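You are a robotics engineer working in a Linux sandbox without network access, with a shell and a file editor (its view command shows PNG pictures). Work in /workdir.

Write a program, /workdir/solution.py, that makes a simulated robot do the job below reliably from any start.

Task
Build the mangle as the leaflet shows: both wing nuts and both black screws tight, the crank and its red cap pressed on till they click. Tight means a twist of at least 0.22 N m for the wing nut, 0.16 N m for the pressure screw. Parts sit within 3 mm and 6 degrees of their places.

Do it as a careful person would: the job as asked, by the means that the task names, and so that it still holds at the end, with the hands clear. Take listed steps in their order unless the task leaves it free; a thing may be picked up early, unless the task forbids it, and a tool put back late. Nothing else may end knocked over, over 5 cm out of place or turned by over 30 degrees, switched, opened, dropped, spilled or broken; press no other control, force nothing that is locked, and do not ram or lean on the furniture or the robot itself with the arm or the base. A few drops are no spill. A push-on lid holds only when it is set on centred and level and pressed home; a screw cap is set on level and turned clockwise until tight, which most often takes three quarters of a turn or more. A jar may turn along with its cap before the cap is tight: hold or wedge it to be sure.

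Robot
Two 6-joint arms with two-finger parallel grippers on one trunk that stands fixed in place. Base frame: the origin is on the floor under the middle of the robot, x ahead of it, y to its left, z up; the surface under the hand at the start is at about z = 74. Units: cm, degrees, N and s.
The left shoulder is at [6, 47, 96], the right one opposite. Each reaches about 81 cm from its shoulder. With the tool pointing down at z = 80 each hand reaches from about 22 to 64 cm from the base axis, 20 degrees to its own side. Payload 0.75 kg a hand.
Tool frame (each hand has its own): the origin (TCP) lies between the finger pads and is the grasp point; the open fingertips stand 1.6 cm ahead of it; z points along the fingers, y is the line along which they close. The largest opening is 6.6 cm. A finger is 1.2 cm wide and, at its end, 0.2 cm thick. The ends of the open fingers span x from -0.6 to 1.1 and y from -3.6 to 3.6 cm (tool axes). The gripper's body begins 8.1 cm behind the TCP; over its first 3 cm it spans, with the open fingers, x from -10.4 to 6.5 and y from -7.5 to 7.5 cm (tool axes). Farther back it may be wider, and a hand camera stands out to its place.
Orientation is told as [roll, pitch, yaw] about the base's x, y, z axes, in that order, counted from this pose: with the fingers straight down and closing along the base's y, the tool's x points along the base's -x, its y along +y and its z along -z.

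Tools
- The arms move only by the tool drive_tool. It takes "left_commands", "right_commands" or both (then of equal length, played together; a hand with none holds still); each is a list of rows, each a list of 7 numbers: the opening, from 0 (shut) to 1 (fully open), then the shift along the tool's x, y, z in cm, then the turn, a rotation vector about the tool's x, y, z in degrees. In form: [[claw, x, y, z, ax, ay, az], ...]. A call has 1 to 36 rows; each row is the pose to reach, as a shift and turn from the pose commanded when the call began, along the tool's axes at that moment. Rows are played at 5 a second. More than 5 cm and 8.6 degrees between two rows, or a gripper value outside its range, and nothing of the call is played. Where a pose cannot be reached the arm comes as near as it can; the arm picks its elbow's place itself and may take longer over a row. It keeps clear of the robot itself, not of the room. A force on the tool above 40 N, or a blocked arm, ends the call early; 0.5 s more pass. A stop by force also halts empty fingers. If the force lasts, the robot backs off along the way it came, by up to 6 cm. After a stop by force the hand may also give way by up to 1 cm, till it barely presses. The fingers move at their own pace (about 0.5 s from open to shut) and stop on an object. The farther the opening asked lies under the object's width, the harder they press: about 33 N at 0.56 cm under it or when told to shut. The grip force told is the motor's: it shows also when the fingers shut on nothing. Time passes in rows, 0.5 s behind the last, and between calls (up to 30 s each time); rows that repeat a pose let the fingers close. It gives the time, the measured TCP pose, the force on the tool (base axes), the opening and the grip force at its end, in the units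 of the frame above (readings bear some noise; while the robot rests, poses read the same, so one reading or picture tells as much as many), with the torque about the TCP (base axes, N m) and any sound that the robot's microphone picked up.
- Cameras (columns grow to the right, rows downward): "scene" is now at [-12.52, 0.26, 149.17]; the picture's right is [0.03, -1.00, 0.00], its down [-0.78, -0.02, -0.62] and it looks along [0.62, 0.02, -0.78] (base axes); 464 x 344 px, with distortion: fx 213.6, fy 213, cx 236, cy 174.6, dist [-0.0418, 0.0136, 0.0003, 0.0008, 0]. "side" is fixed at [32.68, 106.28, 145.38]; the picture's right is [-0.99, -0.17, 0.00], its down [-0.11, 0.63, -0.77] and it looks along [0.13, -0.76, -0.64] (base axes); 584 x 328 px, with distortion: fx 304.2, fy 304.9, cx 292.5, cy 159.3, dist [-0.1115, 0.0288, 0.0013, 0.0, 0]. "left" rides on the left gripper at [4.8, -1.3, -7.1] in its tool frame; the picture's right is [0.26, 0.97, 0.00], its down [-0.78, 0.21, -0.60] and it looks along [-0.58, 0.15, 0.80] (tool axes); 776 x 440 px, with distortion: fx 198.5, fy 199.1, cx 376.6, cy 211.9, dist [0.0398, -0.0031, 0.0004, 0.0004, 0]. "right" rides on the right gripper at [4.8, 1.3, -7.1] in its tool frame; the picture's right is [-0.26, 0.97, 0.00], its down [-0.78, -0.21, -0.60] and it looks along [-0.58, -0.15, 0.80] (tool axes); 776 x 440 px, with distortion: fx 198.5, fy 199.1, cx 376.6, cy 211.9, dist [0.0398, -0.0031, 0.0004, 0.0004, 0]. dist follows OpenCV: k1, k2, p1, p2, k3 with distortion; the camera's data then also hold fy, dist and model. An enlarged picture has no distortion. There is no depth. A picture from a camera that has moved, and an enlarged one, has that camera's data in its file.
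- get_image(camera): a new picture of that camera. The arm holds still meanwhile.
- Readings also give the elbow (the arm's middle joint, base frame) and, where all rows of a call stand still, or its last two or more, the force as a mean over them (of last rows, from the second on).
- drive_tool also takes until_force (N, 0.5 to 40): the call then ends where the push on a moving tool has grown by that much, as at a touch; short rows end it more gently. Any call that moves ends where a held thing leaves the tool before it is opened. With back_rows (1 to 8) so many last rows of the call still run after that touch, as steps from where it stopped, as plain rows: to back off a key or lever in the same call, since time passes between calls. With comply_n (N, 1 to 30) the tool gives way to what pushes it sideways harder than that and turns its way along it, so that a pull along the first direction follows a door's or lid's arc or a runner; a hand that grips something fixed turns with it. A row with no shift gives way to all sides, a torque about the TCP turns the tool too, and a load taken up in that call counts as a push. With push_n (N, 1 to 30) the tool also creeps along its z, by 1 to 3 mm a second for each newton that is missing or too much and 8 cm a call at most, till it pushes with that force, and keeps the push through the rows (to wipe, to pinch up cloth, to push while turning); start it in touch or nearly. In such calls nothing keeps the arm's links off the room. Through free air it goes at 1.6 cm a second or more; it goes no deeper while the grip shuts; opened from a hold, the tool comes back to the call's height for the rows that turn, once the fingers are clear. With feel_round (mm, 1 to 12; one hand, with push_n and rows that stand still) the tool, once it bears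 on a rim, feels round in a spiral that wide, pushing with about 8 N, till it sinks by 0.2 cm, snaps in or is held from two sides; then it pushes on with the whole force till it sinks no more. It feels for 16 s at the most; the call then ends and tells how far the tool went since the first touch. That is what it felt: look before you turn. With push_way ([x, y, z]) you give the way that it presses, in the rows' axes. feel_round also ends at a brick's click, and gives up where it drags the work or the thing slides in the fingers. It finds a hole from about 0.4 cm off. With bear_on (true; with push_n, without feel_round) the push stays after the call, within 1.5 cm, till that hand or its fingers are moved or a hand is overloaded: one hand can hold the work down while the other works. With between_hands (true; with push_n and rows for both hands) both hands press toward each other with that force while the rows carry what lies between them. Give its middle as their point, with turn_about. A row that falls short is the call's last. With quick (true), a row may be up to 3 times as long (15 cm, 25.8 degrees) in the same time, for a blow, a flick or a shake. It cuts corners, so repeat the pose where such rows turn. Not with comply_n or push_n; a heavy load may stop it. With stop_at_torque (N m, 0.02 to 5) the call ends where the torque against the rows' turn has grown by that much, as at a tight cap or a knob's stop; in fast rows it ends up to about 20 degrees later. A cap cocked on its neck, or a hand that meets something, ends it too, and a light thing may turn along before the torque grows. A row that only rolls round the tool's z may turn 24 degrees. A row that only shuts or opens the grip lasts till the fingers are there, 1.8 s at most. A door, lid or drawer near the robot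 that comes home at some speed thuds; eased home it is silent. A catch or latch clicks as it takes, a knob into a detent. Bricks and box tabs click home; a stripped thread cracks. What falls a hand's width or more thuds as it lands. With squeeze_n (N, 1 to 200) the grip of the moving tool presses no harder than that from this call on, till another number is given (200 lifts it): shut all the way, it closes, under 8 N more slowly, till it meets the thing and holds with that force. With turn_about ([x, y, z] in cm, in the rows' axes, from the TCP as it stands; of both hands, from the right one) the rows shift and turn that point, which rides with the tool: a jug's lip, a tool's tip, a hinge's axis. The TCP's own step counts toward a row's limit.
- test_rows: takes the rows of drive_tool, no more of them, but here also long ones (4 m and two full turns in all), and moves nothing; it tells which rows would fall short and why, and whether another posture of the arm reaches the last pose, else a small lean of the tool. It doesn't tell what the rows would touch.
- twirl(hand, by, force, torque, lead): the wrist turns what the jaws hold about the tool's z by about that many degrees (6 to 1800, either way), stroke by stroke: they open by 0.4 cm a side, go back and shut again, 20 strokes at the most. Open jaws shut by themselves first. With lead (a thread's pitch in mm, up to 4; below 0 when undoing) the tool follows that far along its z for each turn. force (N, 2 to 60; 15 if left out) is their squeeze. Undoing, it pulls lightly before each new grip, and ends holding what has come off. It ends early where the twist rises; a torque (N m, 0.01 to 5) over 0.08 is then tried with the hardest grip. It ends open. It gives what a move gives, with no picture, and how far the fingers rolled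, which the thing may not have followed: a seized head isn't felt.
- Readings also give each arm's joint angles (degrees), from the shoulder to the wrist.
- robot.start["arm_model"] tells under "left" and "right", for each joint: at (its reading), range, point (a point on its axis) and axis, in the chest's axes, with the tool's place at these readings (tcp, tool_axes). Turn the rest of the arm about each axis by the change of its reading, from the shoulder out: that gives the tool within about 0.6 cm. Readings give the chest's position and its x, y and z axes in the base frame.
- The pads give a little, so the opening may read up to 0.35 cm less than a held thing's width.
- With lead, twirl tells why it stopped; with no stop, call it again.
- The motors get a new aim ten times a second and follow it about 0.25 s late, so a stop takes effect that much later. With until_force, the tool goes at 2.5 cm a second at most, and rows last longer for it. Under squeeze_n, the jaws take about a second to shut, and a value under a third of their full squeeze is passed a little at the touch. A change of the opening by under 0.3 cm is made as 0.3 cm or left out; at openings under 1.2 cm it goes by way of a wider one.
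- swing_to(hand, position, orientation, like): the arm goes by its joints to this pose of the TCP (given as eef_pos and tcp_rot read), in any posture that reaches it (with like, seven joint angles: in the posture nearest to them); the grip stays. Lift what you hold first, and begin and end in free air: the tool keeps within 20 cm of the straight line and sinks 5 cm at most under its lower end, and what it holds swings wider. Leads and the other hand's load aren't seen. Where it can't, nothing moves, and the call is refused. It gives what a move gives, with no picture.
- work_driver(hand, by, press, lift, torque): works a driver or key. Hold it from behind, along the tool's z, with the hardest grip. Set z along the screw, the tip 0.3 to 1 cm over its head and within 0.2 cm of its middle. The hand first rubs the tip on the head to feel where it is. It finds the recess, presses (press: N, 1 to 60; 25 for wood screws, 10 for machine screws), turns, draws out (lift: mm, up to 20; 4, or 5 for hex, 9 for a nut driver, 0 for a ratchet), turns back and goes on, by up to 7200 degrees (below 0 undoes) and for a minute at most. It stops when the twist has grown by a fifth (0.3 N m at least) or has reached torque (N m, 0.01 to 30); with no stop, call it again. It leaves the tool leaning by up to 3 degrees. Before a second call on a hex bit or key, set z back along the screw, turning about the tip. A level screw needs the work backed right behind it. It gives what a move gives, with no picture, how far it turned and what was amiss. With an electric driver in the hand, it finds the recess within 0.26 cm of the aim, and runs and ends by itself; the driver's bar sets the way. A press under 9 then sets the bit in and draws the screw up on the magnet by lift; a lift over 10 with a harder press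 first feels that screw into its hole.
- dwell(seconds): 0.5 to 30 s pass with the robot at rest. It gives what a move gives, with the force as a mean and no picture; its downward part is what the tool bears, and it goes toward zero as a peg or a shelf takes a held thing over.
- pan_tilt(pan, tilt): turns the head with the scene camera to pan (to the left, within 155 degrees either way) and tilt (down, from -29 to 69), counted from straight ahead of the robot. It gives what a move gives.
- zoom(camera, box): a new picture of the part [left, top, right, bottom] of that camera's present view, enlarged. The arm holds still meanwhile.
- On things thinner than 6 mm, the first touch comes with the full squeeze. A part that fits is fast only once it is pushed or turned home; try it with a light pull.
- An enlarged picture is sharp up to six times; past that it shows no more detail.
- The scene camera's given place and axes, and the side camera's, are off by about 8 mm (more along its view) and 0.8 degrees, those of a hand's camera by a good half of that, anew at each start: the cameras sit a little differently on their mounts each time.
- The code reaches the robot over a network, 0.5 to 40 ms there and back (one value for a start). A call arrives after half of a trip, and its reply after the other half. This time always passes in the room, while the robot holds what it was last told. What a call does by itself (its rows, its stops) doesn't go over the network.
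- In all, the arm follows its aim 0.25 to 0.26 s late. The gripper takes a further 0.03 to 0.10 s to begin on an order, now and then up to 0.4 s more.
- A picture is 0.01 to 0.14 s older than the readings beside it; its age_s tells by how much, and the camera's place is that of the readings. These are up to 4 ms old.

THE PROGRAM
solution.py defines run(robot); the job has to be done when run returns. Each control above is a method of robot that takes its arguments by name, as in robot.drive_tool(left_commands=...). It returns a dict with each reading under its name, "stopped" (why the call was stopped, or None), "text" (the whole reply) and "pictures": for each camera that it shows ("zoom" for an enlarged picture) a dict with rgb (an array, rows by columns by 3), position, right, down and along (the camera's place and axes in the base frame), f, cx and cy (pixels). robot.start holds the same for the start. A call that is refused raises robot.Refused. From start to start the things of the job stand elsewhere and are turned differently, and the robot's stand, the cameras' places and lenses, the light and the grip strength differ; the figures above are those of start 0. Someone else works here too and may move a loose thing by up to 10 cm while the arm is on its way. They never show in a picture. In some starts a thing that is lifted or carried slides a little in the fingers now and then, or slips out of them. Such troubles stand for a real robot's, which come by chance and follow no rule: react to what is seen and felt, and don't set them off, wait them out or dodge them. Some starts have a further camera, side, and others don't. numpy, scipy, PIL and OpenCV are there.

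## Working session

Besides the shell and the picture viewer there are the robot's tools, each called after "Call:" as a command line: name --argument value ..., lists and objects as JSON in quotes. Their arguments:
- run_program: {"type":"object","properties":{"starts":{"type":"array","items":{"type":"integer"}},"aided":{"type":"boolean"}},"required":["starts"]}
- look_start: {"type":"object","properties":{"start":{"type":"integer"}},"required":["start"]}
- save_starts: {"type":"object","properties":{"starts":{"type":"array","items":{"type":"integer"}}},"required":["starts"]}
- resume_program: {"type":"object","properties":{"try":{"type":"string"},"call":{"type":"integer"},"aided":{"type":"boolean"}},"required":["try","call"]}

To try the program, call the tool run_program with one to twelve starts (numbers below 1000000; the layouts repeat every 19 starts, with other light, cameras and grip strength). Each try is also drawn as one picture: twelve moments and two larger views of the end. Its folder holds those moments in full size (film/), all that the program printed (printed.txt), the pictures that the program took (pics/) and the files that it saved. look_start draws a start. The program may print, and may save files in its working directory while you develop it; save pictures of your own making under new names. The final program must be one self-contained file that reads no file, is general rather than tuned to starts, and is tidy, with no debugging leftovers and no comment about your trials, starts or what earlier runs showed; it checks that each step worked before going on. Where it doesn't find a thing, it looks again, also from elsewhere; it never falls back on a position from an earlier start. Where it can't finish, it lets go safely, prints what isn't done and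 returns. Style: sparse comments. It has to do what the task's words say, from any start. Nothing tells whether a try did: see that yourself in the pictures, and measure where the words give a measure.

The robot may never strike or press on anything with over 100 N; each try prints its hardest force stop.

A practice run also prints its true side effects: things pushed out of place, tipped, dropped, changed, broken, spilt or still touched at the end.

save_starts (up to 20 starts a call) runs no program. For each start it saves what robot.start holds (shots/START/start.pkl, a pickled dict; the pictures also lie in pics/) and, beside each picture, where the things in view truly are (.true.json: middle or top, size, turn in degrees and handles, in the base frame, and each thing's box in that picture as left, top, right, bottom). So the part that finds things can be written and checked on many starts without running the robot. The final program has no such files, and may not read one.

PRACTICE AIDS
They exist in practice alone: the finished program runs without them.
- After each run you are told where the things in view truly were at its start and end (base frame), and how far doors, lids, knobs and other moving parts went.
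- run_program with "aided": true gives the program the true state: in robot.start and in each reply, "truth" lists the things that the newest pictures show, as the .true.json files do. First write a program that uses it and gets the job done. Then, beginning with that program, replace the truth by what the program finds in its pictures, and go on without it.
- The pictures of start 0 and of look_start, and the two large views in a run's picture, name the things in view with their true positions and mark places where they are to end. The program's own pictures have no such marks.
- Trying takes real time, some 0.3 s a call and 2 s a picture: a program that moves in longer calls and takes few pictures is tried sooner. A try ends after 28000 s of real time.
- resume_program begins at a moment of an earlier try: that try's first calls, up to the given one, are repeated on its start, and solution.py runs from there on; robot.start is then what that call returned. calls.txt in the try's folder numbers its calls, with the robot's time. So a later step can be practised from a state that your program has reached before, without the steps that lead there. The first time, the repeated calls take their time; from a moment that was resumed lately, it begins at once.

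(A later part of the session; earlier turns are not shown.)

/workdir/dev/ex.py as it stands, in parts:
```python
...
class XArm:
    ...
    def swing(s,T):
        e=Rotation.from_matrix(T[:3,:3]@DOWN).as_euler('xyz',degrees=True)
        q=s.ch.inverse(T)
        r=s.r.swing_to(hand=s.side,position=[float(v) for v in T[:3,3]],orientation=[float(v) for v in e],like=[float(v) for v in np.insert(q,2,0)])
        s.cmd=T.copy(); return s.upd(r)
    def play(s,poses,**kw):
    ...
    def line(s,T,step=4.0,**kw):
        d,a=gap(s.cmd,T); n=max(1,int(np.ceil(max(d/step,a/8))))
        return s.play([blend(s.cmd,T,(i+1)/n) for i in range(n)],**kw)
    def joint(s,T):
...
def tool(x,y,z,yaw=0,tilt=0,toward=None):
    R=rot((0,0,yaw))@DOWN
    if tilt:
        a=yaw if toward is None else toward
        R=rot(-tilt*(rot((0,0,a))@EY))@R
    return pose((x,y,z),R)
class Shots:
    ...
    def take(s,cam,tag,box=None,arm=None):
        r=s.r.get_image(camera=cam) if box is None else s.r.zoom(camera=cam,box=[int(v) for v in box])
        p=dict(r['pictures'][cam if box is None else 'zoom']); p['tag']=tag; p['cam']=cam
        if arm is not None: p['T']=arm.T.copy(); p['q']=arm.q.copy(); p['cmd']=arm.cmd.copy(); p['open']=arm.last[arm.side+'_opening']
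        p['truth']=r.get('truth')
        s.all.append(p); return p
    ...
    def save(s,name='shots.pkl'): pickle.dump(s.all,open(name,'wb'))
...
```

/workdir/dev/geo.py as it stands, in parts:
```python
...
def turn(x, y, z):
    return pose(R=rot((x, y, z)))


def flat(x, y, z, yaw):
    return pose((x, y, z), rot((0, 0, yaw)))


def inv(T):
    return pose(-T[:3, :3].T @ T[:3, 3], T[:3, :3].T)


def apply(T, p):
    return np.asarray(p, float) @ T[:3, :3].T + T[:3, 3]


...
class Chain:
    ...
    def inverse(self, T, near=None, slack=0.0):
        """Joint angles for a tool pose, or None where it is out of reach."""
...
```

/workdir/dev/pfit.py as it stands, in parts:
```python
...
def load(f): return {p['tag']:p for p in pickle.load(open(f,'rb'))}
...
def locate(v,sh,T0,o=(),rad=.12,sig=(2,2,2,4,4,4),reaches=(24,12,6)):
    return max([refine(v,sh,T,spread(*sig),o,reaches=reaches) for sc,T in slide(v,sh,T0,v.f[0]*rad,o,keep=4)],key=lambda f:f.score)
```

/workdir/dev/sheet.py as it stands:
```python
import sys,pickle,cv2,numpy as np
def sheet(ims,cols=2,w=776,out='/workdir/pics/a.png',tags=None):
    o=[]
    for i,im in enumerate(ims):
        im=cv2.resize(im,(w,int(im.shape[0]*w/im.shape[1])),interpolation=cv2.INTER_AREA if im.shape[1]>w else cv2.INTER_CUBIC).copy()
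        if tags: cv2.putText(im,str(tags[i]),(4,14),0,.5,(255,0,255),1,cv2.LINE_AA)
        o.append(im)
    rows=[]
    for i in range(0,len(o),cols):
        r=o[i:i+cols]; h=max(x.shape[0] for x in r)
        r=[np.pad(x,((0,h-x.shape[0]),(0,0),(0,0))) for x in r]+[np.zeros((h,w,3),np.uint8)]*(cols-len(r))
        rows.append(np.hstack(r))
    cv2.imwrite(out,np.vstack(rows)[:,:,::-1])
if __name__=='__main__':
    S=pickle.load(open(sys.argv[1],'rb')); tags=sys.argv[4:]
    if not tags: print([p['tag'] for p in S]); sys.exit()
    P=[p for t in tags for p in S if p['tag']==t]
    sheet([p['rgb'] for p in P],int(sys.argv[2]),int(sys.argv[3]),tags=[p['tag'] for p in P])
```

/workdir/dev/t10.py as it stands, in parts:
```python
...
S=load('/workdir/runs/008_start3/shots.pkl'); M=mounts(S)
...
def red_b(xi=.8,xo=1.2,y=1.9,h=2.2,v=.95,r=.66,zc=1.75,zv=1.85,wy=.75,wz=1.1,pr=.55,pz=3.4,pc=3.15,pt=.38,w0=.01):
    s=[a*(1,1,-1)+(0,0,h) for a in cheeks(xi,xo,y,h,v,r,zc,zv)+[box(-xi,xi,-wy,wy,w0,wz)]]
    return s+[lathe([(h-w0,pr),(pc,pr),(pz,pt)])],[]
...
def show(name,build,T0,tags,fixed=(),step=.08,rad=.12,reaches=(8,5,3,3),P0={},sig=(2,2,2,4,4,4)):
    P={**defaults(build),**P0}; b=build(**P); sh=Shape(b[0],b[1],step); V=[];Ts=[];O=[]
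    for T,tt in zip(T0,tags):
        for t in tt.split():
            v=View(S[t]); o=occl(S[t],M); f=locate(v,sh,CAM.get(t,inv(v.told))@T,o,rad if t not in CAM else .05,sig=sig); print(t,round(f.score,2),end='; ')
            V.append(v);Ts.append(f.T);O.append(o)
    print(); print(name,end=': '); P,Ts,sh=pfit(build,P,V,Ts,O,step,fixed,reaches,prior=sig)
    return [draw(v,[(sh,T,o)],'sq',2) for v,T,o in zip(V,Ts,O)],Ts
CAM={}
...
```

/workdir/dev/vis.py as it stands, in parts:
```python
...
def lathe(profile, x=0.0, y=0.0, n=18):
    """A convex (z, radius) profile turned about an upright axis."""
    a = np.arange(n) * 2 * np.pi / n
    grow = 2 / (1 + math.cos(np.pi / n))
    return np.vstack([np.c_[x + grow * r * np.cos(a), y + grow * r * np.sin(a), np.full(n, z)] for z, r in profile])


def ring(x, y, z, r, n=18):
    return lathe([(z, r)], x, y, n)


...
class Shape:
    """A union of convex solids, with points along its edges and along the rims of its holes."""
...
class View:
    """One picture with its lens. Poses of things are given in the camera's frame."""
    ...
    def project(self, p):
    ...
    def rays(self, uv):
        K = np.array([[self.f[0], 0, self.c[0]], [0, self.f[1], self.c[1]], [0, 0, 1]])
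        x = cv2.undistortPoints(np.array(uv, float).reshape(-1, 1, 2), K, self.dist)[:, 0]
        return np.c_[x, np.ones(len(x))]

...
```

View /workdir/pics/a.png

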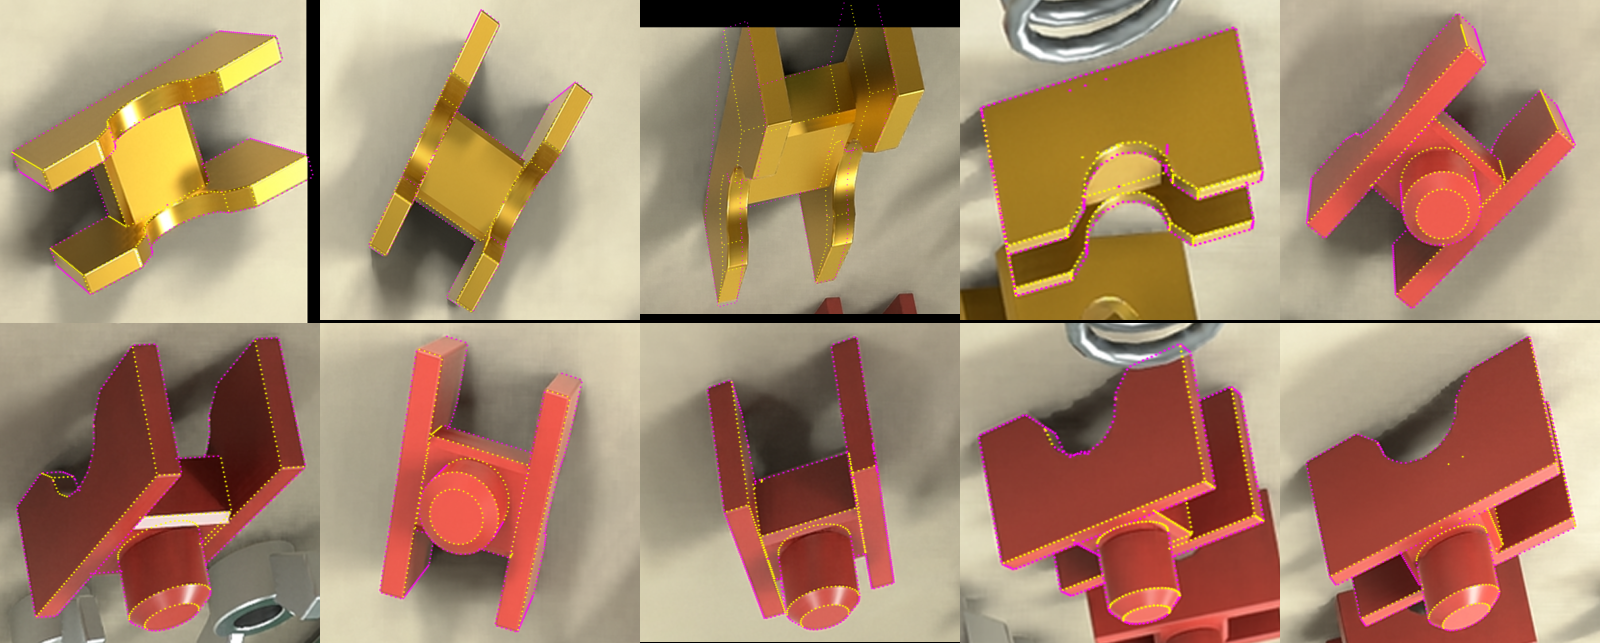

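```bash
cd /workdir/dev && cat > t11.py <<'EOF'
from t10 import *
import t10
C=pickle.load(open('cam8.pkl','rb')); C.pop('pr3')
v=View(S['pr3']); b=red_b(xi=.79,xo=1.18); W=flat(35.5,-9.5,74,-72); C['pr3']=locate(v,Shape(b[0],b[1],.08),inv(v.told)@W).T@inv(W)
t10.CAM.update(C)
def hit(tag,u,w,z,ref):
    v=View(S[tag]); k=v.w/ref; Tc=inv(t10.CAM[tag]) if tag in t10.CAM else v.told
    d=Tc[:3,:3]@v.rays([u*k,w*k])[0]; return Tc[:3,3]+d*(z-Tc[2,3])/d[2]
def knob(R,ri,z0,z1,c):
    out=[]
    for k in range(3):
        o=[(x,y,z) for z,d in((z0,0),(z1-c,0),(z1,c)) for s in(1,-1) for x,y in ((s*(R-d),0),(s*(R-.09-d),.27),(s*(R-.09-d),-.27),(s*(ri-d)*.866,(ri-d)*.5),(s*(ri-d)*.866,-(ri-d)*.5))]
        out.append(apply(turn(0,0,60*k),np.array(o)))
    return out
def screw_b(R=1.6,ri=1.3,z0=5.5,z1=6.8,c=.12,s=.38,zb=3.2):
    return knob(R,ri,z0,z1,c)+[lathe([(zb,s),(z0,s)],n=12)],[]
def block_b(x=5,y=1.5,h=3,R=1.6,ri=1.3,z0=5.5,z1=6.8,c=.12,s=.38,d=3):
    return [box(-x,x,-y,y,0,h)]+[lathe([(h,s),(z0,s)],k*d,0,12) for k in(1,-1)],[]
def crank_b(r=1.15,h=1.5,ri=.62,L=4.6,w=.7,t=.6,r0=.6,r1=.9,z1=2.2,z2=5.2,z3=5.6,r3=.55,e=5.3):
    return [lathe([(0,r),(h,r)],n=24),box(0,e,-w,w,0,t),lathe([(t,r0),(z1,r1),(z2,r1),(z3,r3)],L,0,24)],[ring(0,0,h+.001,ri)]
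def cap_b(r=1.05,h=1.3,z1=.9,z2=1.15,r2=.98,r3=.8):
    return [lathe([(0,r),(z1,r),(z2,r2),(h,r3)],n=24)],[]
if __name__=='__main__':
    A=[]
    ims,Ts=show('button',button_b,[flat(24.4,-17.7,74,0),flat(30.3,-26.8,74,0)],['pr1 pr4','pr1'],('r',)); A+=ims
    ims,Ts=show('spring',spring_b,[flat(29.4,-16.3,74,0),flat(33.9,-17.3,74,0)],['pr1 pr3 pr4','pr4'],('h',)); A+=ims
    ims,Ts=show('nut',nut_b,[flat(40.1,.6,74,-9)],['pr6 pr5 pr3'],('x',),step=.06); A+=ims
    print('hub',hit('pr3',310,392-20,75.5,790),hit('pr4',118,297-15,75.5,590),hit('pr5',922-603,100-12,75.5,590))
    print('handle',hit('pr3',340,500,79.6,790),hit('pr4',48,440,79.6,590),hit('pr5',200,345,79.6,590))
    print('block',[hit('pr3',a-808,b-818,74,780) for a,b in((823,1176),(1046,1197))])
    print('cap',hit('pr5',72,368,75.2,590),hit('pr3',1281-808,1257-818,75.2,780))
    sheet(A,5,320)
EOF
python3 t11.py
```

```text
pr1 0.76; pr4 0.68; pr1 0.77; 
button: h=1.49?, c=-0.00, z=0.72?, s=0.62, sc=0.15?, st=0.40?  firm [0.67 0.67 0.76]
pr1 0.57; pr3 0.43; pr4 0.52; pr4 0.5; 
spring: r=1.05, ri=0.77, c=0.10, hi=2.70?  firm [0.55 0.48 0.57 0.53]
pr6 0.39; pr5 0.5; pr3 0.42; 
nut: r=0.81, h=1.16, ri=0.44, t=0.17, z0=0.23, z1=0.79, z2=1.93, x2=1.22, x3=0.61, xb=1.61  firm [0.65 0.62 0.57]
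hub [ 38.72 -17.07  75.5 ] [ 40.23 -18.39  75.5 ] [ 40.6  -17.82  75.5 ]
handle [ 47.26 -16.88  79.6 ] [ 46.58 -14.88  79.6 ] [ 45.98 -14.93  79.6 ]
block [array([ 37.37, -30.2 ,  74.  ]), array([ 41.96, -21.14,  74.  ])]
cap [55.12 -7.77 75.2 ] [53.22 -6.74 75.2 ]
```

View /workdir/pics/a.png

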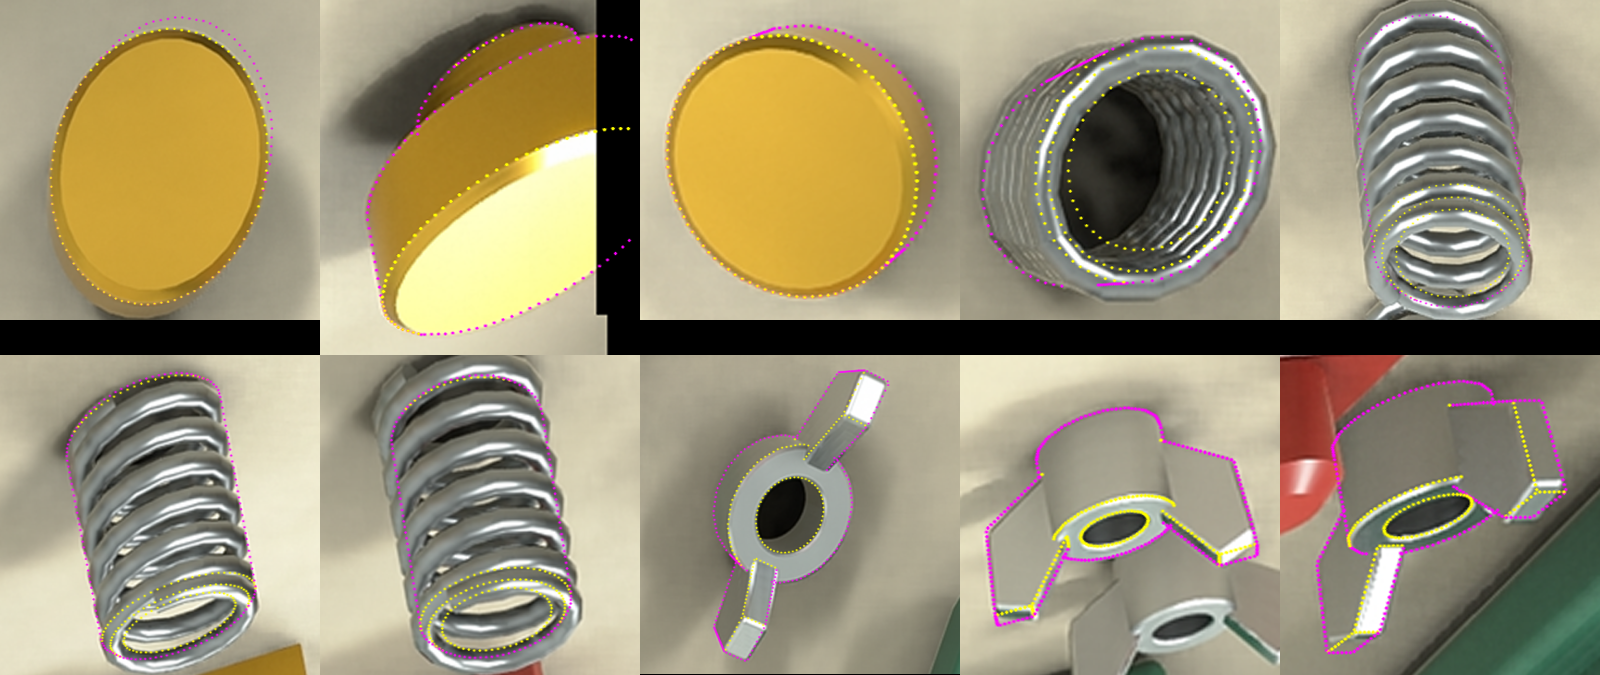

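```bash
cd /workdir/dev && cat > t9.py <<'EOF'
import sys; sys.path.insert(0,'/workdir/dev')
from pfit import *
def scat(pix,ref,ax=(0,1)):
    L=np.log(pix+8.); R=np.log(ref+8.); d=L-R
    f=np.c_[d[:,0]-d[:,1],d[:,2]-d[:,1],d.mean(1)]
    im=np.full((500,500,3),128,np.uint8)
    for k in np.arange(-1.5,1.6,.5): cv2.line(im,(int(250+k*160),0),(int(250+k*160),500),(100,100,100)); cv2.line(im,(0,int(250-k*160)),(500,int(250-k*160)),(100,100,100))
    im[np.clip(250-f[:,ax[1]]*160,0,499).astype(int),np.clip(250+f[:,ax[0]]*160,0,499).astype(int)]=pix
    return im
ims=[]
S=load('/workdir/runs/008_start3/shots.pkl')
for tags in (['pr0','pr1','pr2','pr6'],['pl2','pl3','fl3']):
    pix=np.vstack([S[t]['rgb'][20:-20,20:-20].reshape(-1,3)[::3] for t in tags]).astype(float); ref=np.median(S[tags[0]]['rgb'].reshape(-1,3),0); print(ref)
    ims+=[scat(pix,ref),scat(pix,ref,(1,2))]
for cam in('scene','left','right'):
    allp=[]
    for n in range(19):
        s=pickle.load(open(f'/workdir/shots/{n}/start.pkl','rb')); v=View(s['pictures'][cam])
        uv=np.mgrid[0:v.w,0:v.h].reshape(2,-1).T; d=v.rays(uv)@v.told[:3,:3].T; P=v.told[:3,3]+d*((74-v.told[2,3])/d[:,2:])
        ok=(d[:,2]<0)&(P[:,0]>27)&(P[:,0]<62)&(P[:,1]>-30)&(P[:,1]<70); pix=v.rgb[uv[ok,1],uv[ok,0]].astype(float)
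        ref=np.median(pix[pix.mean(1)>np.percentile(pix.mean(1),50)],0); print(cam[0],ref.astype(int),end=' '); allp.append((pix+8)/(ref+8)*(np.array([200,195,165])+8)-8)
    print(); ims.append(scat(np.clip(np.vstack(allp),0,255),np.array([200,195,165.])))
sheet(ims,4,500)
EOF
python3 t9.py
```

```text
[207. 195. 167.]
[131. 147. 126.]
s [182 177 162] s [198 186 162] s [195 177 152] s [193 187 160] s [182 166 139] s [176 169 155] s [165 153 130] s [167 166 148] s [174 171 154] s [162 154 139] s [186 184 168] s [202 187 161] s [189 185 161] s [202 191 164] s [180 175 155] s [228 204 163] s [210 200 175] s [168 156 128] s [177 173 152] 
l [234 221 200] l [199 198 177] l [212 197 168] l [212 201 169] l [197 204 179] l [205 203 185] l [222 208 183] l [196 187 165] l [201 204 190] l [185 175 156] l [194 186 166] l [219 203 177] l [224 212 185] l [215 200 164] l [182 178 159] l [233 217 179] l [228 216 189] l [234 220 182] l [202 199 176] 
r [214 205 179] r [170 165 146] r [223 203 171] r [202 194 167] r [205 195 169] r [189 189 173] r [233 225 198] r [150 155 141] r [185 179 163] r [195 196 181] r [197 185 167] r [192 175 145] r [190 173 144] r [215 201 164] r [239 227 201] r [227 218 182] r [189 184 161] r [254 246 203] r [198 199 185] 
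```

View /workdir/pics/a.png

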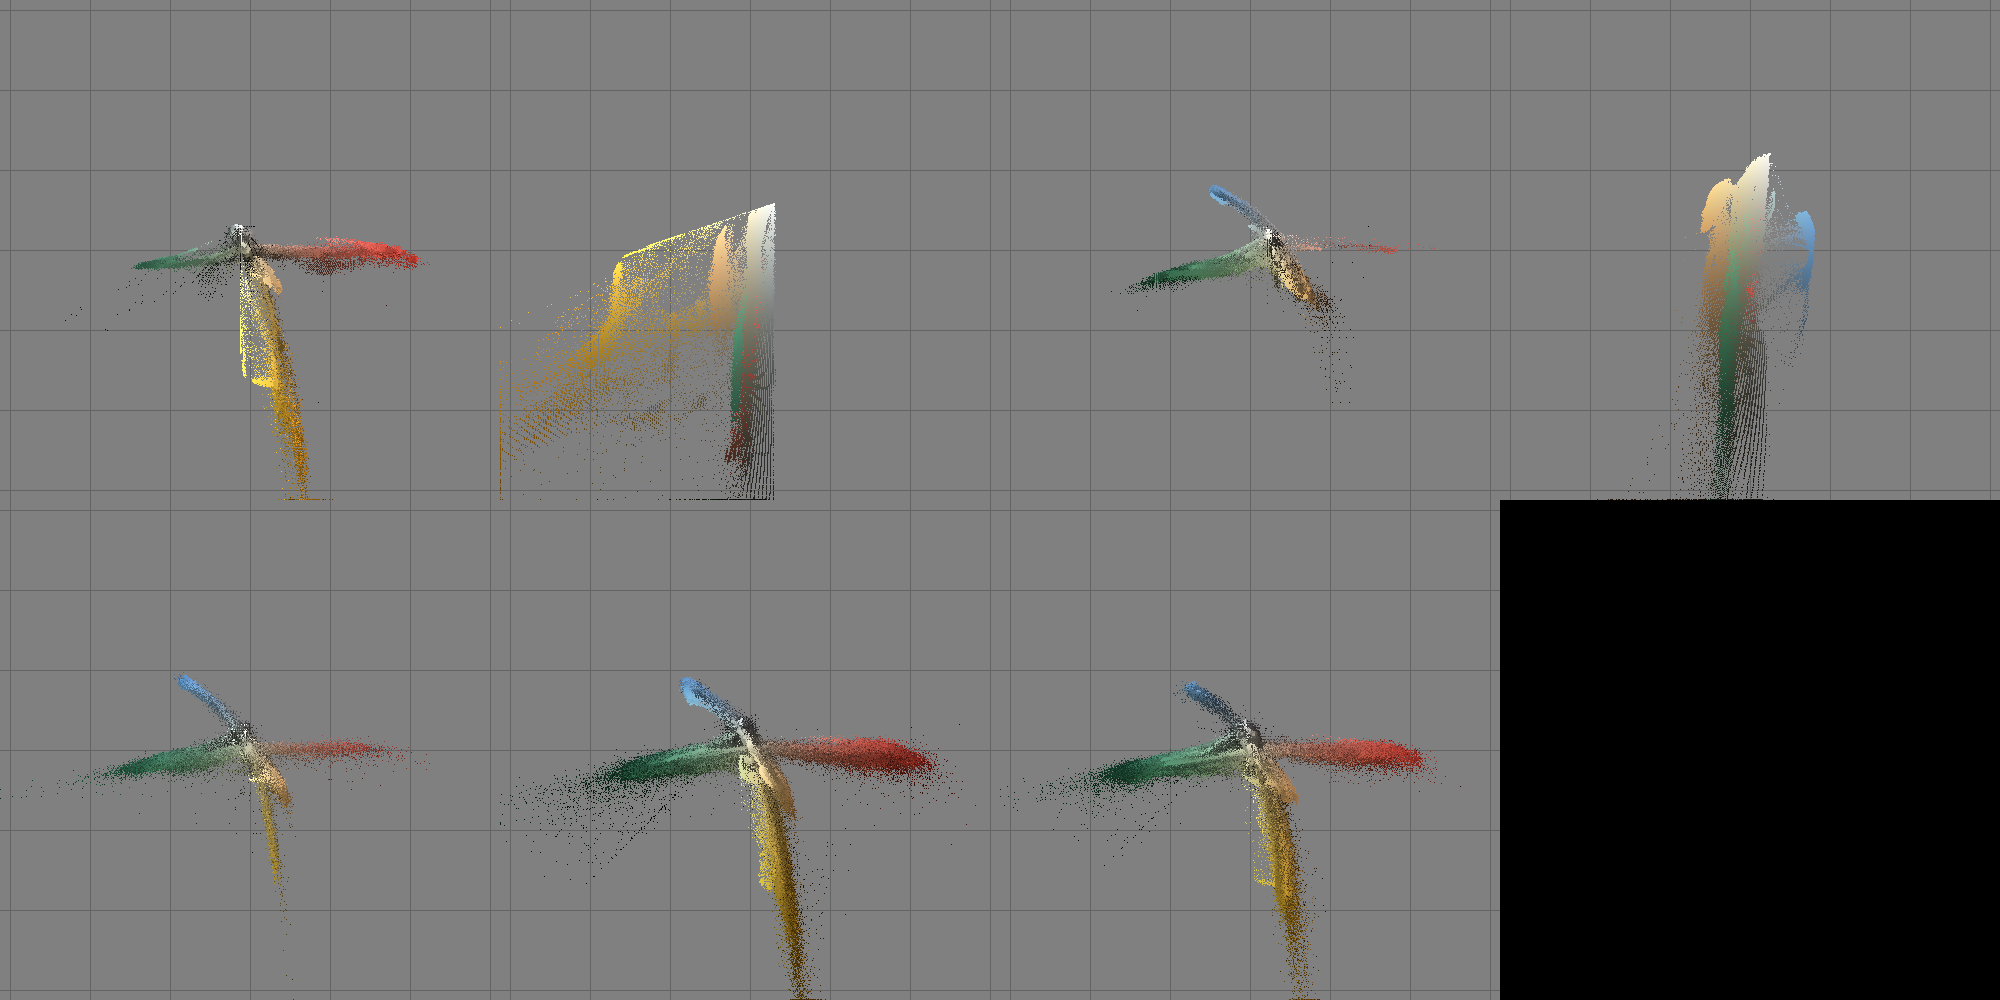

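```bash
cd /workdir
cat > solution.py <<'EOF'
import sys; sys.path.insert(0,'/workdir/dev')
from ex import *
from vis import View
def run(robot):
    L=XArm(robot,'left'); R=XArm(robot,'right'); S=Shots(robot)
    pickle.dump(robot.start,open('start.pkl','wb'))
    L.swing(tool(25,60,108,30)); R.swing(tool(25,-55,108,-20))
    robot.pan_tilt(pan=12,tilt=52)
    v=View(S.take('scene','full'))
    im=v.rgb.astype(float); g=(im[...,1]>1.3*im[...,0]+5)&(im[...,1]>im[...,2])
    n,lab,st,cen=cv2.connectedComponentsWithStats(g.astype(np.uint8)); k=1+np.argmax(st[1:,4])
    d=v.told[:3,:3]@v.rays(cen[k])[0]; c=v.told[:3,3]+d*(79-v.told[2,3])/d[2]; fy=c[1]
    for i,(a,b) in enumerate(((-58,-12),(-24,24),(12,70))):
        P=np.array([(x,fy+y,z) for x in(20,72) for y in(a,b) for z in(74,80)]); uv=v.project(apply(inv(v.told),P))
        p=S.take('scene',f't{i}',[*np.maximum(uv.min(0),0),*np.minimum(uv.max(0),(v.w,v.h))])
    def look(A,tag,x,y,z):
        s=A.ch.base; az=math.degrees(math.atan2(y-s[1],x-s[0]))
        for tilt in (0,15,30,45):
            T=tool(x,y,z,az,tilt)
            if A.ch.inverse(T,slack=1) is not None: break
        else: return
        A.joint(T); A.play([T]); p=S.take(A.side,tag,arm=A); S.take(A.side,tag+'z',[230,20,530,250],arm=A)
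    look(R,'r0',36,fy-34,100); look(R,'r1',44,fy-30,96); R.joint(tool(25,-55,108,-20))
    look(L,'l0',45,fy+42,100); look(L,'l1',45,fy+23,100);look(L,'l2',37,fy+2,100); look(L,'l3',c[0]-4,fy,103)
    S.save(); print(p['rgb'].shape,p['f'])
EOF
```

```text
(no output)
```

Call:
run_program --starts '[0,1,5,7,9,11,12,15,17]'

```text
start 0: the program ran to its end; ended at 25 s after 32 calls; force stops 0; side effects: none; picture: runs/013_start0/film.png
truly, at the start (base frame, cm): mangle frame middle [55.0, 18.3, 83.8], turned -76.0 degrees; drip pan middle [63.8, -14.0, 75.0], turned -63.0 degrees; drive roller middle [44.7, 38.4, 76.8], turned -92.0 degrees; pressure roller middle [43.5, 46.1, 76.8], turned -92.0 degrees; top bar middle [35.6, 16.8, 75.3], turned -96.0 degrees; brass bearing middle [32.2, 0.1, 75.1], turned -85.0 degrees; sliding bearing middle [40.4, 1.4, 75.7], turned -98.0 degrees; coil spring middle [39.9, -11.9, 75.4], turned -96.0 degrees; spring button middle [34.6, -12.5, 74.7], turned -92.0 degrees; feed board middle [62.6, 56.1, 74.5], turned 6.0 degrees; brass bearing middle [31.9, -5.5, 75.1], turned -104.0 degrees; sliding bearing middle [38.6, -5.5, 75.7], turned -114.0 degrees; coil spring middle [36.9, -17.0, 75.4], turned -90.0 degrees; spring button middle [44.0, -24.0, 74.7], turned -64.0 degrees; feed board middle [48.4, 67.7, 74.5], turned -2.0 degrees; wing nut middle [46.4, -0.5, 75.0], turned -2.0 degrees
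truly, at the end (base frame, cm): mangle frame middle [55.0, 18.3, 83.8], turned -76.0 degrees; drip pan middle [63.8, -14.0, 75.0], turned -63.0 degrees; drive roller middle [44.7, 38.4, 76.8], turned -92.0 degrees; pressure roller middle [43.5, 46.1, 76.8], turned -92.0 degrees; top bar middle [35.6, 16.8, 75.3], turned -96.0 degrees; brass bearing middle [32.2, 0.1, 75.1], turned -85.0 degrees; sliding bearing middle [40.4, 1.4, 75.7], turned -98.0 degrees; coil spring middle [39.9, -11.9, 75.4], turned -96.0 degrees; spring button middle [34.6, -12.5, 74.7], turned -92.0 degrees; feed board middle [62.6, 56.1, 74.5], turned 6.0 degrees; brass bearing middle [31.9, -5.5, 75.1], turned -104.0 degrees; sliding bearing middle [38.6, -5.5, 75.7], turned -114.0 degrees; coil spring middle [36.9, -17.0, 75.4], turned -90.0 degrees; spring button middle [44.0, -24.0, 74.7], turned -64.0 degrees; feed board middle [48.4, 67.7, 74.5], turned -2.0 degrees; wing nut middle [46.4, -0.5, 75.0], turned -2.0 degrees
(348, 464, 3) 560.1

start 1: the program ran to its end; ended at 25 s after 32 calls; force stops 0; side effects: none; picture: runs/013_start1/film.png
truly, at the start (base frame, cm): mangle frame middle [51.3, 21.1, 83.8], turned -93.0 degrees; drip pan middle [65.6, -12.3, 75.0], turned -124.0 degrees; drive roller middle [45.9, 40.3, 76.8], turned -84.0 degrees; pressure roller middle [43.6, 47.7, 76.8], turned -84.0 degrees; top bar middle [34.0, 16.7, 75.3], turned -85.0 degrees; brass bearing middle [33.5, 1.3, 75.1], turned -85.0 degrees; sliding bearing middle [40.9, -0.4, 75.7], turned -86.0 degrees; coil spring middle [51.8, -9.8, 75.4], turned -121.0 degrees; spring button middle [35.8, -12.4, 74.7], turned -83.0 degrees; feed board middle [50.3,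 57.5, 74.5], turned 0.0 degrees; brass bearing middle [29.9, -7.1, 75.1], turned -91.0 degrees; sliding bearing middle [40.0, -4.5, 75.7], turned -90.0 degrees; coil spring middle [36.3, -18.1, 75.4], turned -85.0 degrees; spring button middle [34.9, -5.6, 74.7], turned -84.0 degrees; feed board middle [45.7, 69.2, 74.5], turned -20.0 degrees; wing nut middle [47.4, 1.4, 75.0], turned -27.0 degrees
truly, at the end (base frame, cm): mangle frame middle [51.3, 21.1, 83.8], turned -93.0 degrees; drip pan middle [65.6, -12.3, 75.0], turned -124.0 degrees; drive roller middle [45.9, 40.3, 76.8], turned -84.0 degrees; pressure roller middle [43.6, 47.7, 76.8], turned -84.0 degrees; top bar middle [34.0, 16.7, 75.3], turned -85.0 degrees; brass bearing middle [33.5, 1.3, 75.1], turned -85.0 degrees; sliding bearing middle [40.9, -0.4, 75.7], turned -86.0 degrees; coil spring middle [51.8, -9.8, 75.4], turned -121.0 degrees; spring button middle [35.8, -12.4, 74.7], turned -83.0 degrees; feed board middle [50.3, 57.5, 74.5], turned 0.0 degrees; brass bearing middle [29.9, -7.1, 75.1], turned -91.0 degrees; sliding bearing middle [40.0, -4.5, 75.7], turned -90.0 degrees; coil spring middle [36.3, -18.1, 75.4], turned -85.0 degrees; spring button middle [34.9, -5.6, 74.7], turned -84.0 degrees; feed board middle [45.7, 69.2, 74.5], turned -20.0 degrees; wing nut middle [47.4, 1.4, 75.0], turned -27.0 degrees
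(348, 464, 3) 558.6

start 5: the program ran to its end; ended at 23 s after 32 calls; force stops 0; side effects: none; picture: runs/013_start5/film.png
truly, at the start (base frame, cm): mangle frame middle [57.1, 7.9, 83.8], turned -93.0 degrees; drip pan middle [60.8, -27.1, 75.0], turned -94.0 degrees; drive roller middle [51.7, 30.2, 76.8], turned -95.0 degrees; pressure roller middle [50.9, 37.9, 76.8], turned -95.0 degrees; top bar middle [33.2, 10.6, 75.3], turned -91.0 degrees; brass bearing middle [31.3, -7.6, 75.1], turned -102.0 degrees; sliding bearing middle [37.2, -8.2, 75.7], turned -83.0 degrees; coil spring middle [34.5, -21.0, 75.4], turned -115.0 degrees; spring button middle [30.3, -19.0, 74.7], turned -101.0 degrees; feed board middle [50.4, 47.1, 74.5], turned -2.0 degrees; brass bearing middle [43.3, -2.5, 75.1], turned -108.0 degrees; sliding bearing middle [32.5, -14.6, 75.7], turned -97.0 degrees; coil spring middle [37.9, -14.0, 75.4], turned -109.0 degrees; spring button middle [32.8, -30.1, 74.7], turned -71.0 degrees; feed board middle [52.2, 57.1, 74.5], turned 1.0 degrees; wing nut middle [37.2, -4.0, 75.0], turned 14.0 degrees
truly, at the end (base frame, cm): mangle frame middle [57.1, 7.9, 83.8], turned -93.0 degrees; drip pan middle [60.8, -27.1, 75.0], turned -94.0 degrees; drive roller middle [51.7, 30.2, 76.8], turned -95.0 degrees; pressure roller middle [50.9, 37.9, 76.8], turned -95.0 degrees; top bar middle [33.2, 10.6, 75.3], turned -91.0 degrees; brass bearing middle [31.3, -7.6, 75.1], turned -102.0 degrees; sliding bearing middle [37.2, -8.2, 75.7], turned -83.0 degrees; coil spring middle [34.5, -21.0, 75.4], turned -115.0 degrees; spring button middle [30.3, -19.0, 74.7], turned -101.0 degrees; feed board middle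 [50.4, 47.1, 74.5], turned -2.0 degrees; brass bearing middle [43.3, -2.5, 75.1], turned -108.0 degrees; sliding bearing middle [32.5, -14.6, 75.7], turned -97.0 degrees; coil spring middle [37.9, -14.0, 75.4], turned -109.0 degrees; spring button middle [32.8, -30.1, 74.7], turned -71.0 degrees; feed board middle [52.2, 57.1, 74.5], turned 1.0 degrees; wing nut middle [37.2, -4.0, 75.0], turned 14.0 degrees
(348, 464, 3) 576.7

start 7: the program ran to its end; ended at 23 s after 32 calls; force stops 0; side effects: none; picture: runs/013_start7/film.png
truly, at the start (base frame, cm): mangle frame middle [55.6, 11.3, 83.8], turned -84.0 degrees; drip pan middle [60.5, -25.6, 75.0], turned -69.0 degrees; drive roller middle [49.0, 30.0, 76.8], turned -87.0 degrees; pressure roller middle [47.2, 37.5, 76.8], turned -87.0 degrees; top bar middle [37.2, 9.9, 75.3], turned -98.0 degrees; brass bearing middle [30.8, -8.0, 75.1], turned -77.0 degrees; sliding bearing middle [37.1, -5.9, 75.7], turned -81.0 degrees; coil spring middle [41.3, -15.5, 75.4], turned -124.0 degrees; spring button middle [35.0, -22.1, 74.7], turned -85.0 degrees; feed board middle [42.8, 45.6, 74.5], turned 2.0 degrees; brass bearing middle [32.4, -13.3, 75.1], turned -98.0 degrees; sliding bearing middle [49.2, -4.6, 75.7], turned -92.0 degrees; coil spring middle [31.1, -23.0, 75.4], turned -106.0 degrees; spring button middle [31.9, -29.7, 74.7], turned -78.0 degrees; feed board middle [54.0, 59.1, 74.5], turned -18.0 degrees; wing nut middle [41.2, -10.9, 75.0], turned -10.0 degrees
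truly, at the end (base frame, cm): mangle frame middle [55.6, 11.3, 83.8], turned -84.0 degrees; drip pan middle [60.5, -25.6, 75.0], turned -69.0 degrees; drive roller middle [49.0, 30.0, 76.8], turned -87.0 degrees; pressure roller middle [47.2, 37.5, 76.8], turned -87.0 degrees; top bar middle [37.2, 9.9, 75.3], turned -98.0 degrees; brass bearing middle [30.8, -8.0, 75.1], turned -77.0 degrees; sliding bearing middle [37.1, -5.9, 75.7], turned -81.0 degrees; coil spring middle [41.3, -15.5, 75.4], turned -124.0 degrees; spring button middle [35.0, -22.1, 74.7], turned -85.0 degrees; feed board middle [42.8, 45.6, 74.5], turned 2.0 degrees; brass bearing middle [32.4, -13.3, 75.1], turned -98.0 degrees; sliding bearing middle [49.2, -4.6, 75.7], turned -92.0 degrees; coil spring middle [31.1, -23.0, 75.4], turned -106.0 degrees; spring button middle [31.9, -29.7, 74.7], turned -78.0 degrees; feed board middle [54.0, 59.1, 74.5], turned -18.0 degrees; wing nut middle [41.2, -10.9, 75.0], turned -10.0 degrees
(348, 464, 3) 569.8

start 9: the program ran to its end; ended at 27 s after 32 calls; force stops 0; side effects: none; picture: runs/013_start9/film.png
truly, at the start (base frame, cm): mangle frame middle [57.5, 31.0, 83.8], turned -84.0 degrees; drip pan middle [62.7, -3.0, 75.0], turned -89.0 degrees; drive roller middle [49.1, 50.0, 76.8], turned -85.0 degrees; pressure roller middle [46.9, 57.4, 76.8], turned -85.0 degrees; top bar middle [39.2, 30.4, 75.3], turned -80.0 degrees; brass bearing middle [29.6, 12.1, 75.1], turned -88.0 degrees; sliding bearing middle [35.6, 12.6, 75.7], turned -76.0 degrees; coil spring middle [37.6, -2.6, 75.4], turned -107.0 degrees; spring button middle [30.0, 0.7, 74.7], turned -66.0 degrees; feed board middle [47.4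, 65.8, 74.5], turned -1.0 degrees; brass bearing middle [33.7, 8.0, 75.1], turned -85.0 degrees; sliding bearing middle [41.2, 5.0, 75.7], turned -97.0 degrees; coil spring middle [51.3, -2.3, 75.4], turned -110.0 degrees; spring button middle [32.5, -9.3, 74.7], turned -77.0 degrees; feed board middle [50.5, 79.3, 74.5], turned 29.0 degrees; wing nut middle [51.5, 10.0, 75.0], turned 11.0 degrees
truly, at the end (base frame, cm): mangle frame middle [57.5, 31.0, 83.8], turned -84.0 degrees; drip pan middle [62.7, -3.0, 75.0], turned -89.0 degrees; drive roller middle [49.1, 50.0, 76.8], turned -85.0 degrees; pressure roller middle [46.9, 57.4, 76.8], turned -85.0 degrees; top bar middle [39.2, 30.4, 75.3], turned -80.0 degrees; brass bearing middle [29.6, 12.1, 75.1], turned -88.0 degrees; sliding bearing middle [35.6, 12.6, 75.7], turned -76.0 degrees; coil spring middle [37.6, -2.6, 75.4], turned -107.0 degrees; spring button middle [30.0, 0.7, 74.7], turned -66.0 degrees; feed board middle [47.4, 65.8, 74.5], turned -1.0 degrees; brass bearing middle [33.7, 8.0, 75.1], turned -85.0 degrees; sliding bearing middle [41.2, 5.0, 75.7], turned -97.0 degrees; coil spring middle [51.3, -2.3, 75.4], turned -110.0 degrees; spring button middle [32.5, -9.3, 74.7], turned -77.0 degrees; feed board middle [50.5, 79.3, 74.5], turned 29.0 degrees; wing nut middle [51.5, 10.0, 75.0], turned 11.0 degrees
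(348, 464, 3) 550.1

start 11: the program ran to its end; ended at 26 s after 32 calls; force stops 0; side effects: none; picture: runs/013_start11/film.png
truly, at the start (base frame, cm): mangle frame middle [46.4, 33.4, 83.8], turned -88.0 degrees; drip pan middle [55.2, 0.7, 75.0], turned -103.0 degrees; drive roller middle [47.6, 51.7, 76.8], turned -92.0 degrees; pressure roller middle [46.5, 59.4, 76.8], turned -92.0 degrees; top bar middle [28.7, 35.0, 75.3], turned -97.0 degrees; brass bearing middle [29.2, 16.4, 75.1], turned -84.0 degrees; sliding bearing middle [36.0, 15.1, 75.7], turned -85.0 degrees; coil spring middle [47.1, 15.5, 75.4], turned -77.0 degrees; spring button middle [26.9, 3.9, 74.7], turned -79.0 degrees; feed board middle [34.4, 70.3, 74.5], turned 1.0 degrees; brass bearing middle [26.9, 11.4, 75.1], turned -101.0 degrees; sliding bearing middle [40.5, 5.3, 75.7], turned -74.0 degrees; coil spring middle [35.4, 9.5, 75.4], turned -86.0 degrees; spring button middle [26.3, -1.8, 74.7], turned -97.0 degrees; feed board middle [49.5, 83.1, 74.5], turned -25.0 degrees; wing nut middle [41.3, 15.5, 75.0], turned 8.0 degrees
truly, at the end (base frame, cm): mangle frame middle [46.4, 33.4, 83.8], turned -88.0 degrees; drip pan middle [55.2, 0.7, 75.0], turned -103.0 degrees; drive roller middle [47.6, 51.7, 76.8], turned -92.0 degrees; pressure roller middle [46.5, 59.4, 76.8], turned -92.0 degrees; top bar middle [28.7, 35.0, 75.3], turned -97.0 degrees; brass bearing middle [29.2, 16.4, 75.1], turned -84.0 degrees; sliding bearing middle [36.0, 15.1, 75.7], turned -85.0 degrees; coil spring middle [47.1, 15.5, 75.4], turned -77.0 degrees; spring button middle [26.9, 3.9, 74.7], turned -79.0 degrees; feed board middle [34.4, 70.3, 74.5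], turned 1.0 degrees; brass bearing middle [26.9, 11.4, 75.1], turned -101.0 degrees; sliding bearing middle [40.5, 5.3, 75.7], turned -74.0 degrees; coil spring middle [35.4, 9.5, 75.4], turned -86.0 degrees; spring button middle [26.3, -1.8, 74.7], turned -97.0 degrees; feed board middle [49.5, 83.1, 74.5], turned -25.0 degrees; wing nut middle [41.3, 15.5, 75.0], turned 8.0 degrees
(348, 464, 3) 546.7

start 12: the program ran to its end; ended at 24 s after 32 calls; force stops 0; side effects: none; picture: runs/013_start12/film.png
truly, at the start (base frame, cm): mangle frame middle [56.2, 8.6, 83.8], turned -101.0 degrees; drip pan middle [66.7, -19.8, 75.0], turned -103.0 degrees; drive roller middle [48.0, 29.2, 76.8], turned -79.0 degrees; pressure roller middle [45.1, 36.4, 76.8], turned -79.0 degrees; top bar middle [36.9, 7.2, 75.3], turned -99.0 degrees; brass bearing middle [30.8, -8.9, 75.1], turned -94.0 degrees; sliding bearing middle [37.9, -9.8, 75.7], turned -97.0 degrees; coil spring middle [50.8, -11.6, 75.4], turned -92.0 degrees; spring button middle [31.8, -21.6, 74.7], turned -57.0 degrees; feed board middle [52.1, 47.1, 74.5], turned -2.0 degrees; brass bearing middle [32.1, -16.2, 75.1], turned -75.0 degrees; sliding bearing middle [40.7, -15.4, 75.7], turned -72.0 degrees; coil spring middle [39.6, -24.0, 75.4], turned -75.0 degrees; spring button middle [34.5, -29.3, 74.7], turned -72.0 degrees; feed board middle [54.7, 57.0, 74.5], turned -8.0 degrees; wing nut middle [45.2, -9.6, 75.0], turned 1.0 degrees
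truly, at the end (base frame, cm): mangle frame middle [56.2, 8.6, 83.8], turned -101.0 degrees; drip pan middle [66.7, -19.8, 75.0], turned -103.0 degrees; drive roller middle [48.0, 29.2, 76.8], turned -79.0 degrees; pressure roller middle [45.1, 36.4, 76.8], turned -79.0 degrees; top bar middle [36.9, 7.2, 75.3], turned -99.0 degrees; brass bearing middle [30.8, -8.9, 75.1], turned -94.0 degrees; sliding bearing middle [37.9, -9.8, 75.7], turned -97.0 degrees; coil spring middle [50.8, -11.6, 75.4], turned -92.0 degrees; spring button middle [31.8, -21.6, 74.7], turned -57.0 degrees; feed board middle [52.1, 47.1, 74.5], turned -2.0 degrees; brass bearing middle [32.1, -16.2, 75.1], turned -75.0 degrees; sliding bearing middle [40.7, -15.4, 75.7], turned -72.0 degrees; coil spring middle [39.6, -24.0, 75.4], turned -75.0 degrees; spring button middle [34.5, -29.3, 74.7], turned -72.0 degrees; feed board middle [54.7, 57.0, 74.5], turned -8.0 degrees; wing nut middle [45.2, -9.6, 75.0], turned 1.0 degrees
(348, 464, 3) 566.1

start 15: the program ran to its end; ended at 27 s after 32 calls; force stops 0; side effects: none; picture: runs/013_start15/film.png
truly, at the start (base frame, cm): mangle frame middle [56.1, 30.5, 83.8], turned -97.0 degrees; drip pan middle [57.3, -7.7, 75.0], turned -82.0 degrees; drive roller middle [52.2, 48.6, 76.8], turned -91.0 degrees; pressure roller middle [50.9, 56.3, 76.8], turned -91.0 degrees; top bar middle [34.8, 31.5, 75.3], turned -100.0 degrees; brass bearing middle [31.7, 12.6, 75.1], turned -89.0 degrees; sliding bearing middle [39.8, 15.3, 75.7], turned -93.0 degrees; coil spring middle [38.8, 0.4, 75.4], turned -88.0 degrees; spring button middle [32.9, 2.2, 74.7], turned -116.0 degrees; feed board middle [60.2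, 66.1, 74.5], turned 7.0 degrees; brass bearing middle [31.6, 7.4, 75.1], turned -69.0 degrees; sliding bearing middle [39.4, 10.5, 75.7], turned -86.0 degrees; coil spring middle [43.6, 0.7, 75.4], turned -67.0 degrees; spring button middle [34.4, -2.6, 74.7], turned -116.0 degrees; feed board middle [58.6, 79.5, 74.5], turned 2.0 degrees; wing nut middle [55.6, 7.3, 75.0], turned 5.0 degrees
truly, at the end (base frame, cm): mangle frame middle [56.1, 30.5, 83.8], turned -97.0 degrees; drip pan middle [57.3, -7.7, 75.0], turned -82.0 degrees; drive roller middle [52.2, 48.6, 76.8], turned -91.0 degrees; pressure roller middle [50.9, 56.3, 76.8], turned -91.0 degrees; top bar middle [34.8, 31.5, 75.3], turned -100.0 degrees; brass bearing middle [31.7, 12.6, 75.1], turned -89.0 degrees; sliding bearing middle [39.8, 15.3, 75.7], turned -93.0 degrees; coil spring middle [38.8, 0.4, 75.4], turned -88.0 degrees; spring button middle [32.9, 2.2, 74.7], turned -116.0 degrees; feed board middle [60.2, 66.1, 74.5], turned 7.0 degrees; brass bearing middle [31.6, 7.4, 75.1], turned -69.0 degrees; sliding bearing middle [39.4, 10.5, 75.7], turned -86.0 degrees; coil spring middle [43.6, 0.7, 75.4], turned -67.0 degrees; spring button middle [34.4, -2.6, 74.7], turned -116.0 degrees; feed board middle [58.6, 79.5, 74.5], turned 2.0 degrees; wing nut middle [55.6, 7.3, 75.0], turned 5.0 degrees
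(348, 464, 3) 548.0

start 17: the program ran to its end; ended at 26 s after 32 calls; force stops 0; side effects: none; picture: runs/013_start17/film.png
truly, at the start (base frame, cm): mangle frame middle [47.5, 35.0, 83.8], turned -90.0 degrees; drip pan middle [64.8, 3.7, 75.0], turned -91.0 degrees; drive roller middle [48.3, 54.1, 76.8], turned -77.0 degrees; pressure roller middle [45.1, 61.2, 76.8], turned -77.0 degrees; top bar middle [30.3, 32.9, 75.3], turned -88.0 degrees; brass bearing middle [29.6, 14.8, 75.1], turned -84.0 degrees; sliding bearing middle [36.2, 17.0, 75.7], turned -85.0 degrees; coil spring middle [27.8, 4.5, 75.4], turned -65.0 degrees; spring button middle [40.0, 6.7, 74.7], turned -113.0 degrees; feed board middle [44.4, 71.7, 74.5], turned 1.0 degrees; brass bearing middle [27.0, 9.0, 75.1], turned -84.0 degrees; sliding bearing middle [46.9, 3.6, 75.7], turned -75.0 degrees; coil spring middle [33.1, -0.6, 75.4], turned -86.0 degrees; spring button middle [38.9, -0.1, 74.7], turned -104.0 degrees; feed board middle [41.2, 80.4, 74.5], turned -1.0 degrees; wing nut middle [42.6, 16.9, 75.0], turned 1.0 degrees
truly, at the end (base frame, cm): mangle frame middle [47.5, 35.0, 83.8], turned -90.0 degrees; drip pan middle [64.8, 3.7, 75.0], turned -91.0 degrees; drive roller middle [48.3, 54.1, 76.8], turned -77.0 degrees; pressure roller middle [45.1, 61.2, 76.8], turned -77.0 degrees; top bar middle [30.3, 32.9, 75.3], turned -88.0 degrees; brass bearing middle [29.6, 14.8, 75.1], turned -84.0 degrees; sliding bearing middle [36.2, 17.0, 75.7], turned -85.0 degrees; coil spring middle [27.8, 4.5, 75.4], turned -65.0 degrees; spring button middle [40.0, 6.7, 74.7], turned -113.0 degrees; feed board middle [44.4, 71.7, 74.5],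 turned 1.0 degrees; brass bearing middle [27.0, 9.0, 75.1], turned -84.0 degrees; sliding bearing middle [46.9, 3.6, 75.7], turned -75.0 degrees; coil spring middle [33.1, -0.6, 75.4], turned -86.0 degrees; spring button middle [38.9, -0.1, 74.7], turned -104.0 degrees; feed board middle [41.2, 80.4, 74.5], turned -1.0 degrees; wing nut middle [42.6, 16.9, 75.0], turned 1.0 degrees
(348, 464, 3) 547.0
```

```bash
cd /workdir/dev && cat > t9.py <<'EOF'
from pfit import *
S=load('/workdir/runs/013_start5/shots.pkl'); print({k:(p['rgb'].shape[:2],round(p['f'])) for k,p in S.items()})
S2=load('/workdir/runs/013_start9/shots.pkl')
sheet([S[k]['rgb'] for k in('full','t2','t1','t0')]+[S2[k]['rgb'] for k in('t0','r0','r0z','l3')],4,500)
EOF
python3 t9.py
```

```text
{'full': ((344, 464), 185), 't0': ((348, 464), 559), 't1': ((348, 464), 613), 't2': ((348, 464), 577), 'r0': ((440, 776), 198), 'r0z': ((443, 776), 393), 'r1': ((440, 776), 198), 'r1z': ((443, 776), 393), 'l0': ((440, 776), 198), 'l0z': ((443, 776), 393), 'l1': ((440, 776), 198), 'l1z': ((443, 776), 393), 'l2': ((440, 776), 198), 'l2z': ((443, 776), 393), 'l3': ((440, 776), 198), 'l3z': ((443, 776), 393)}
```

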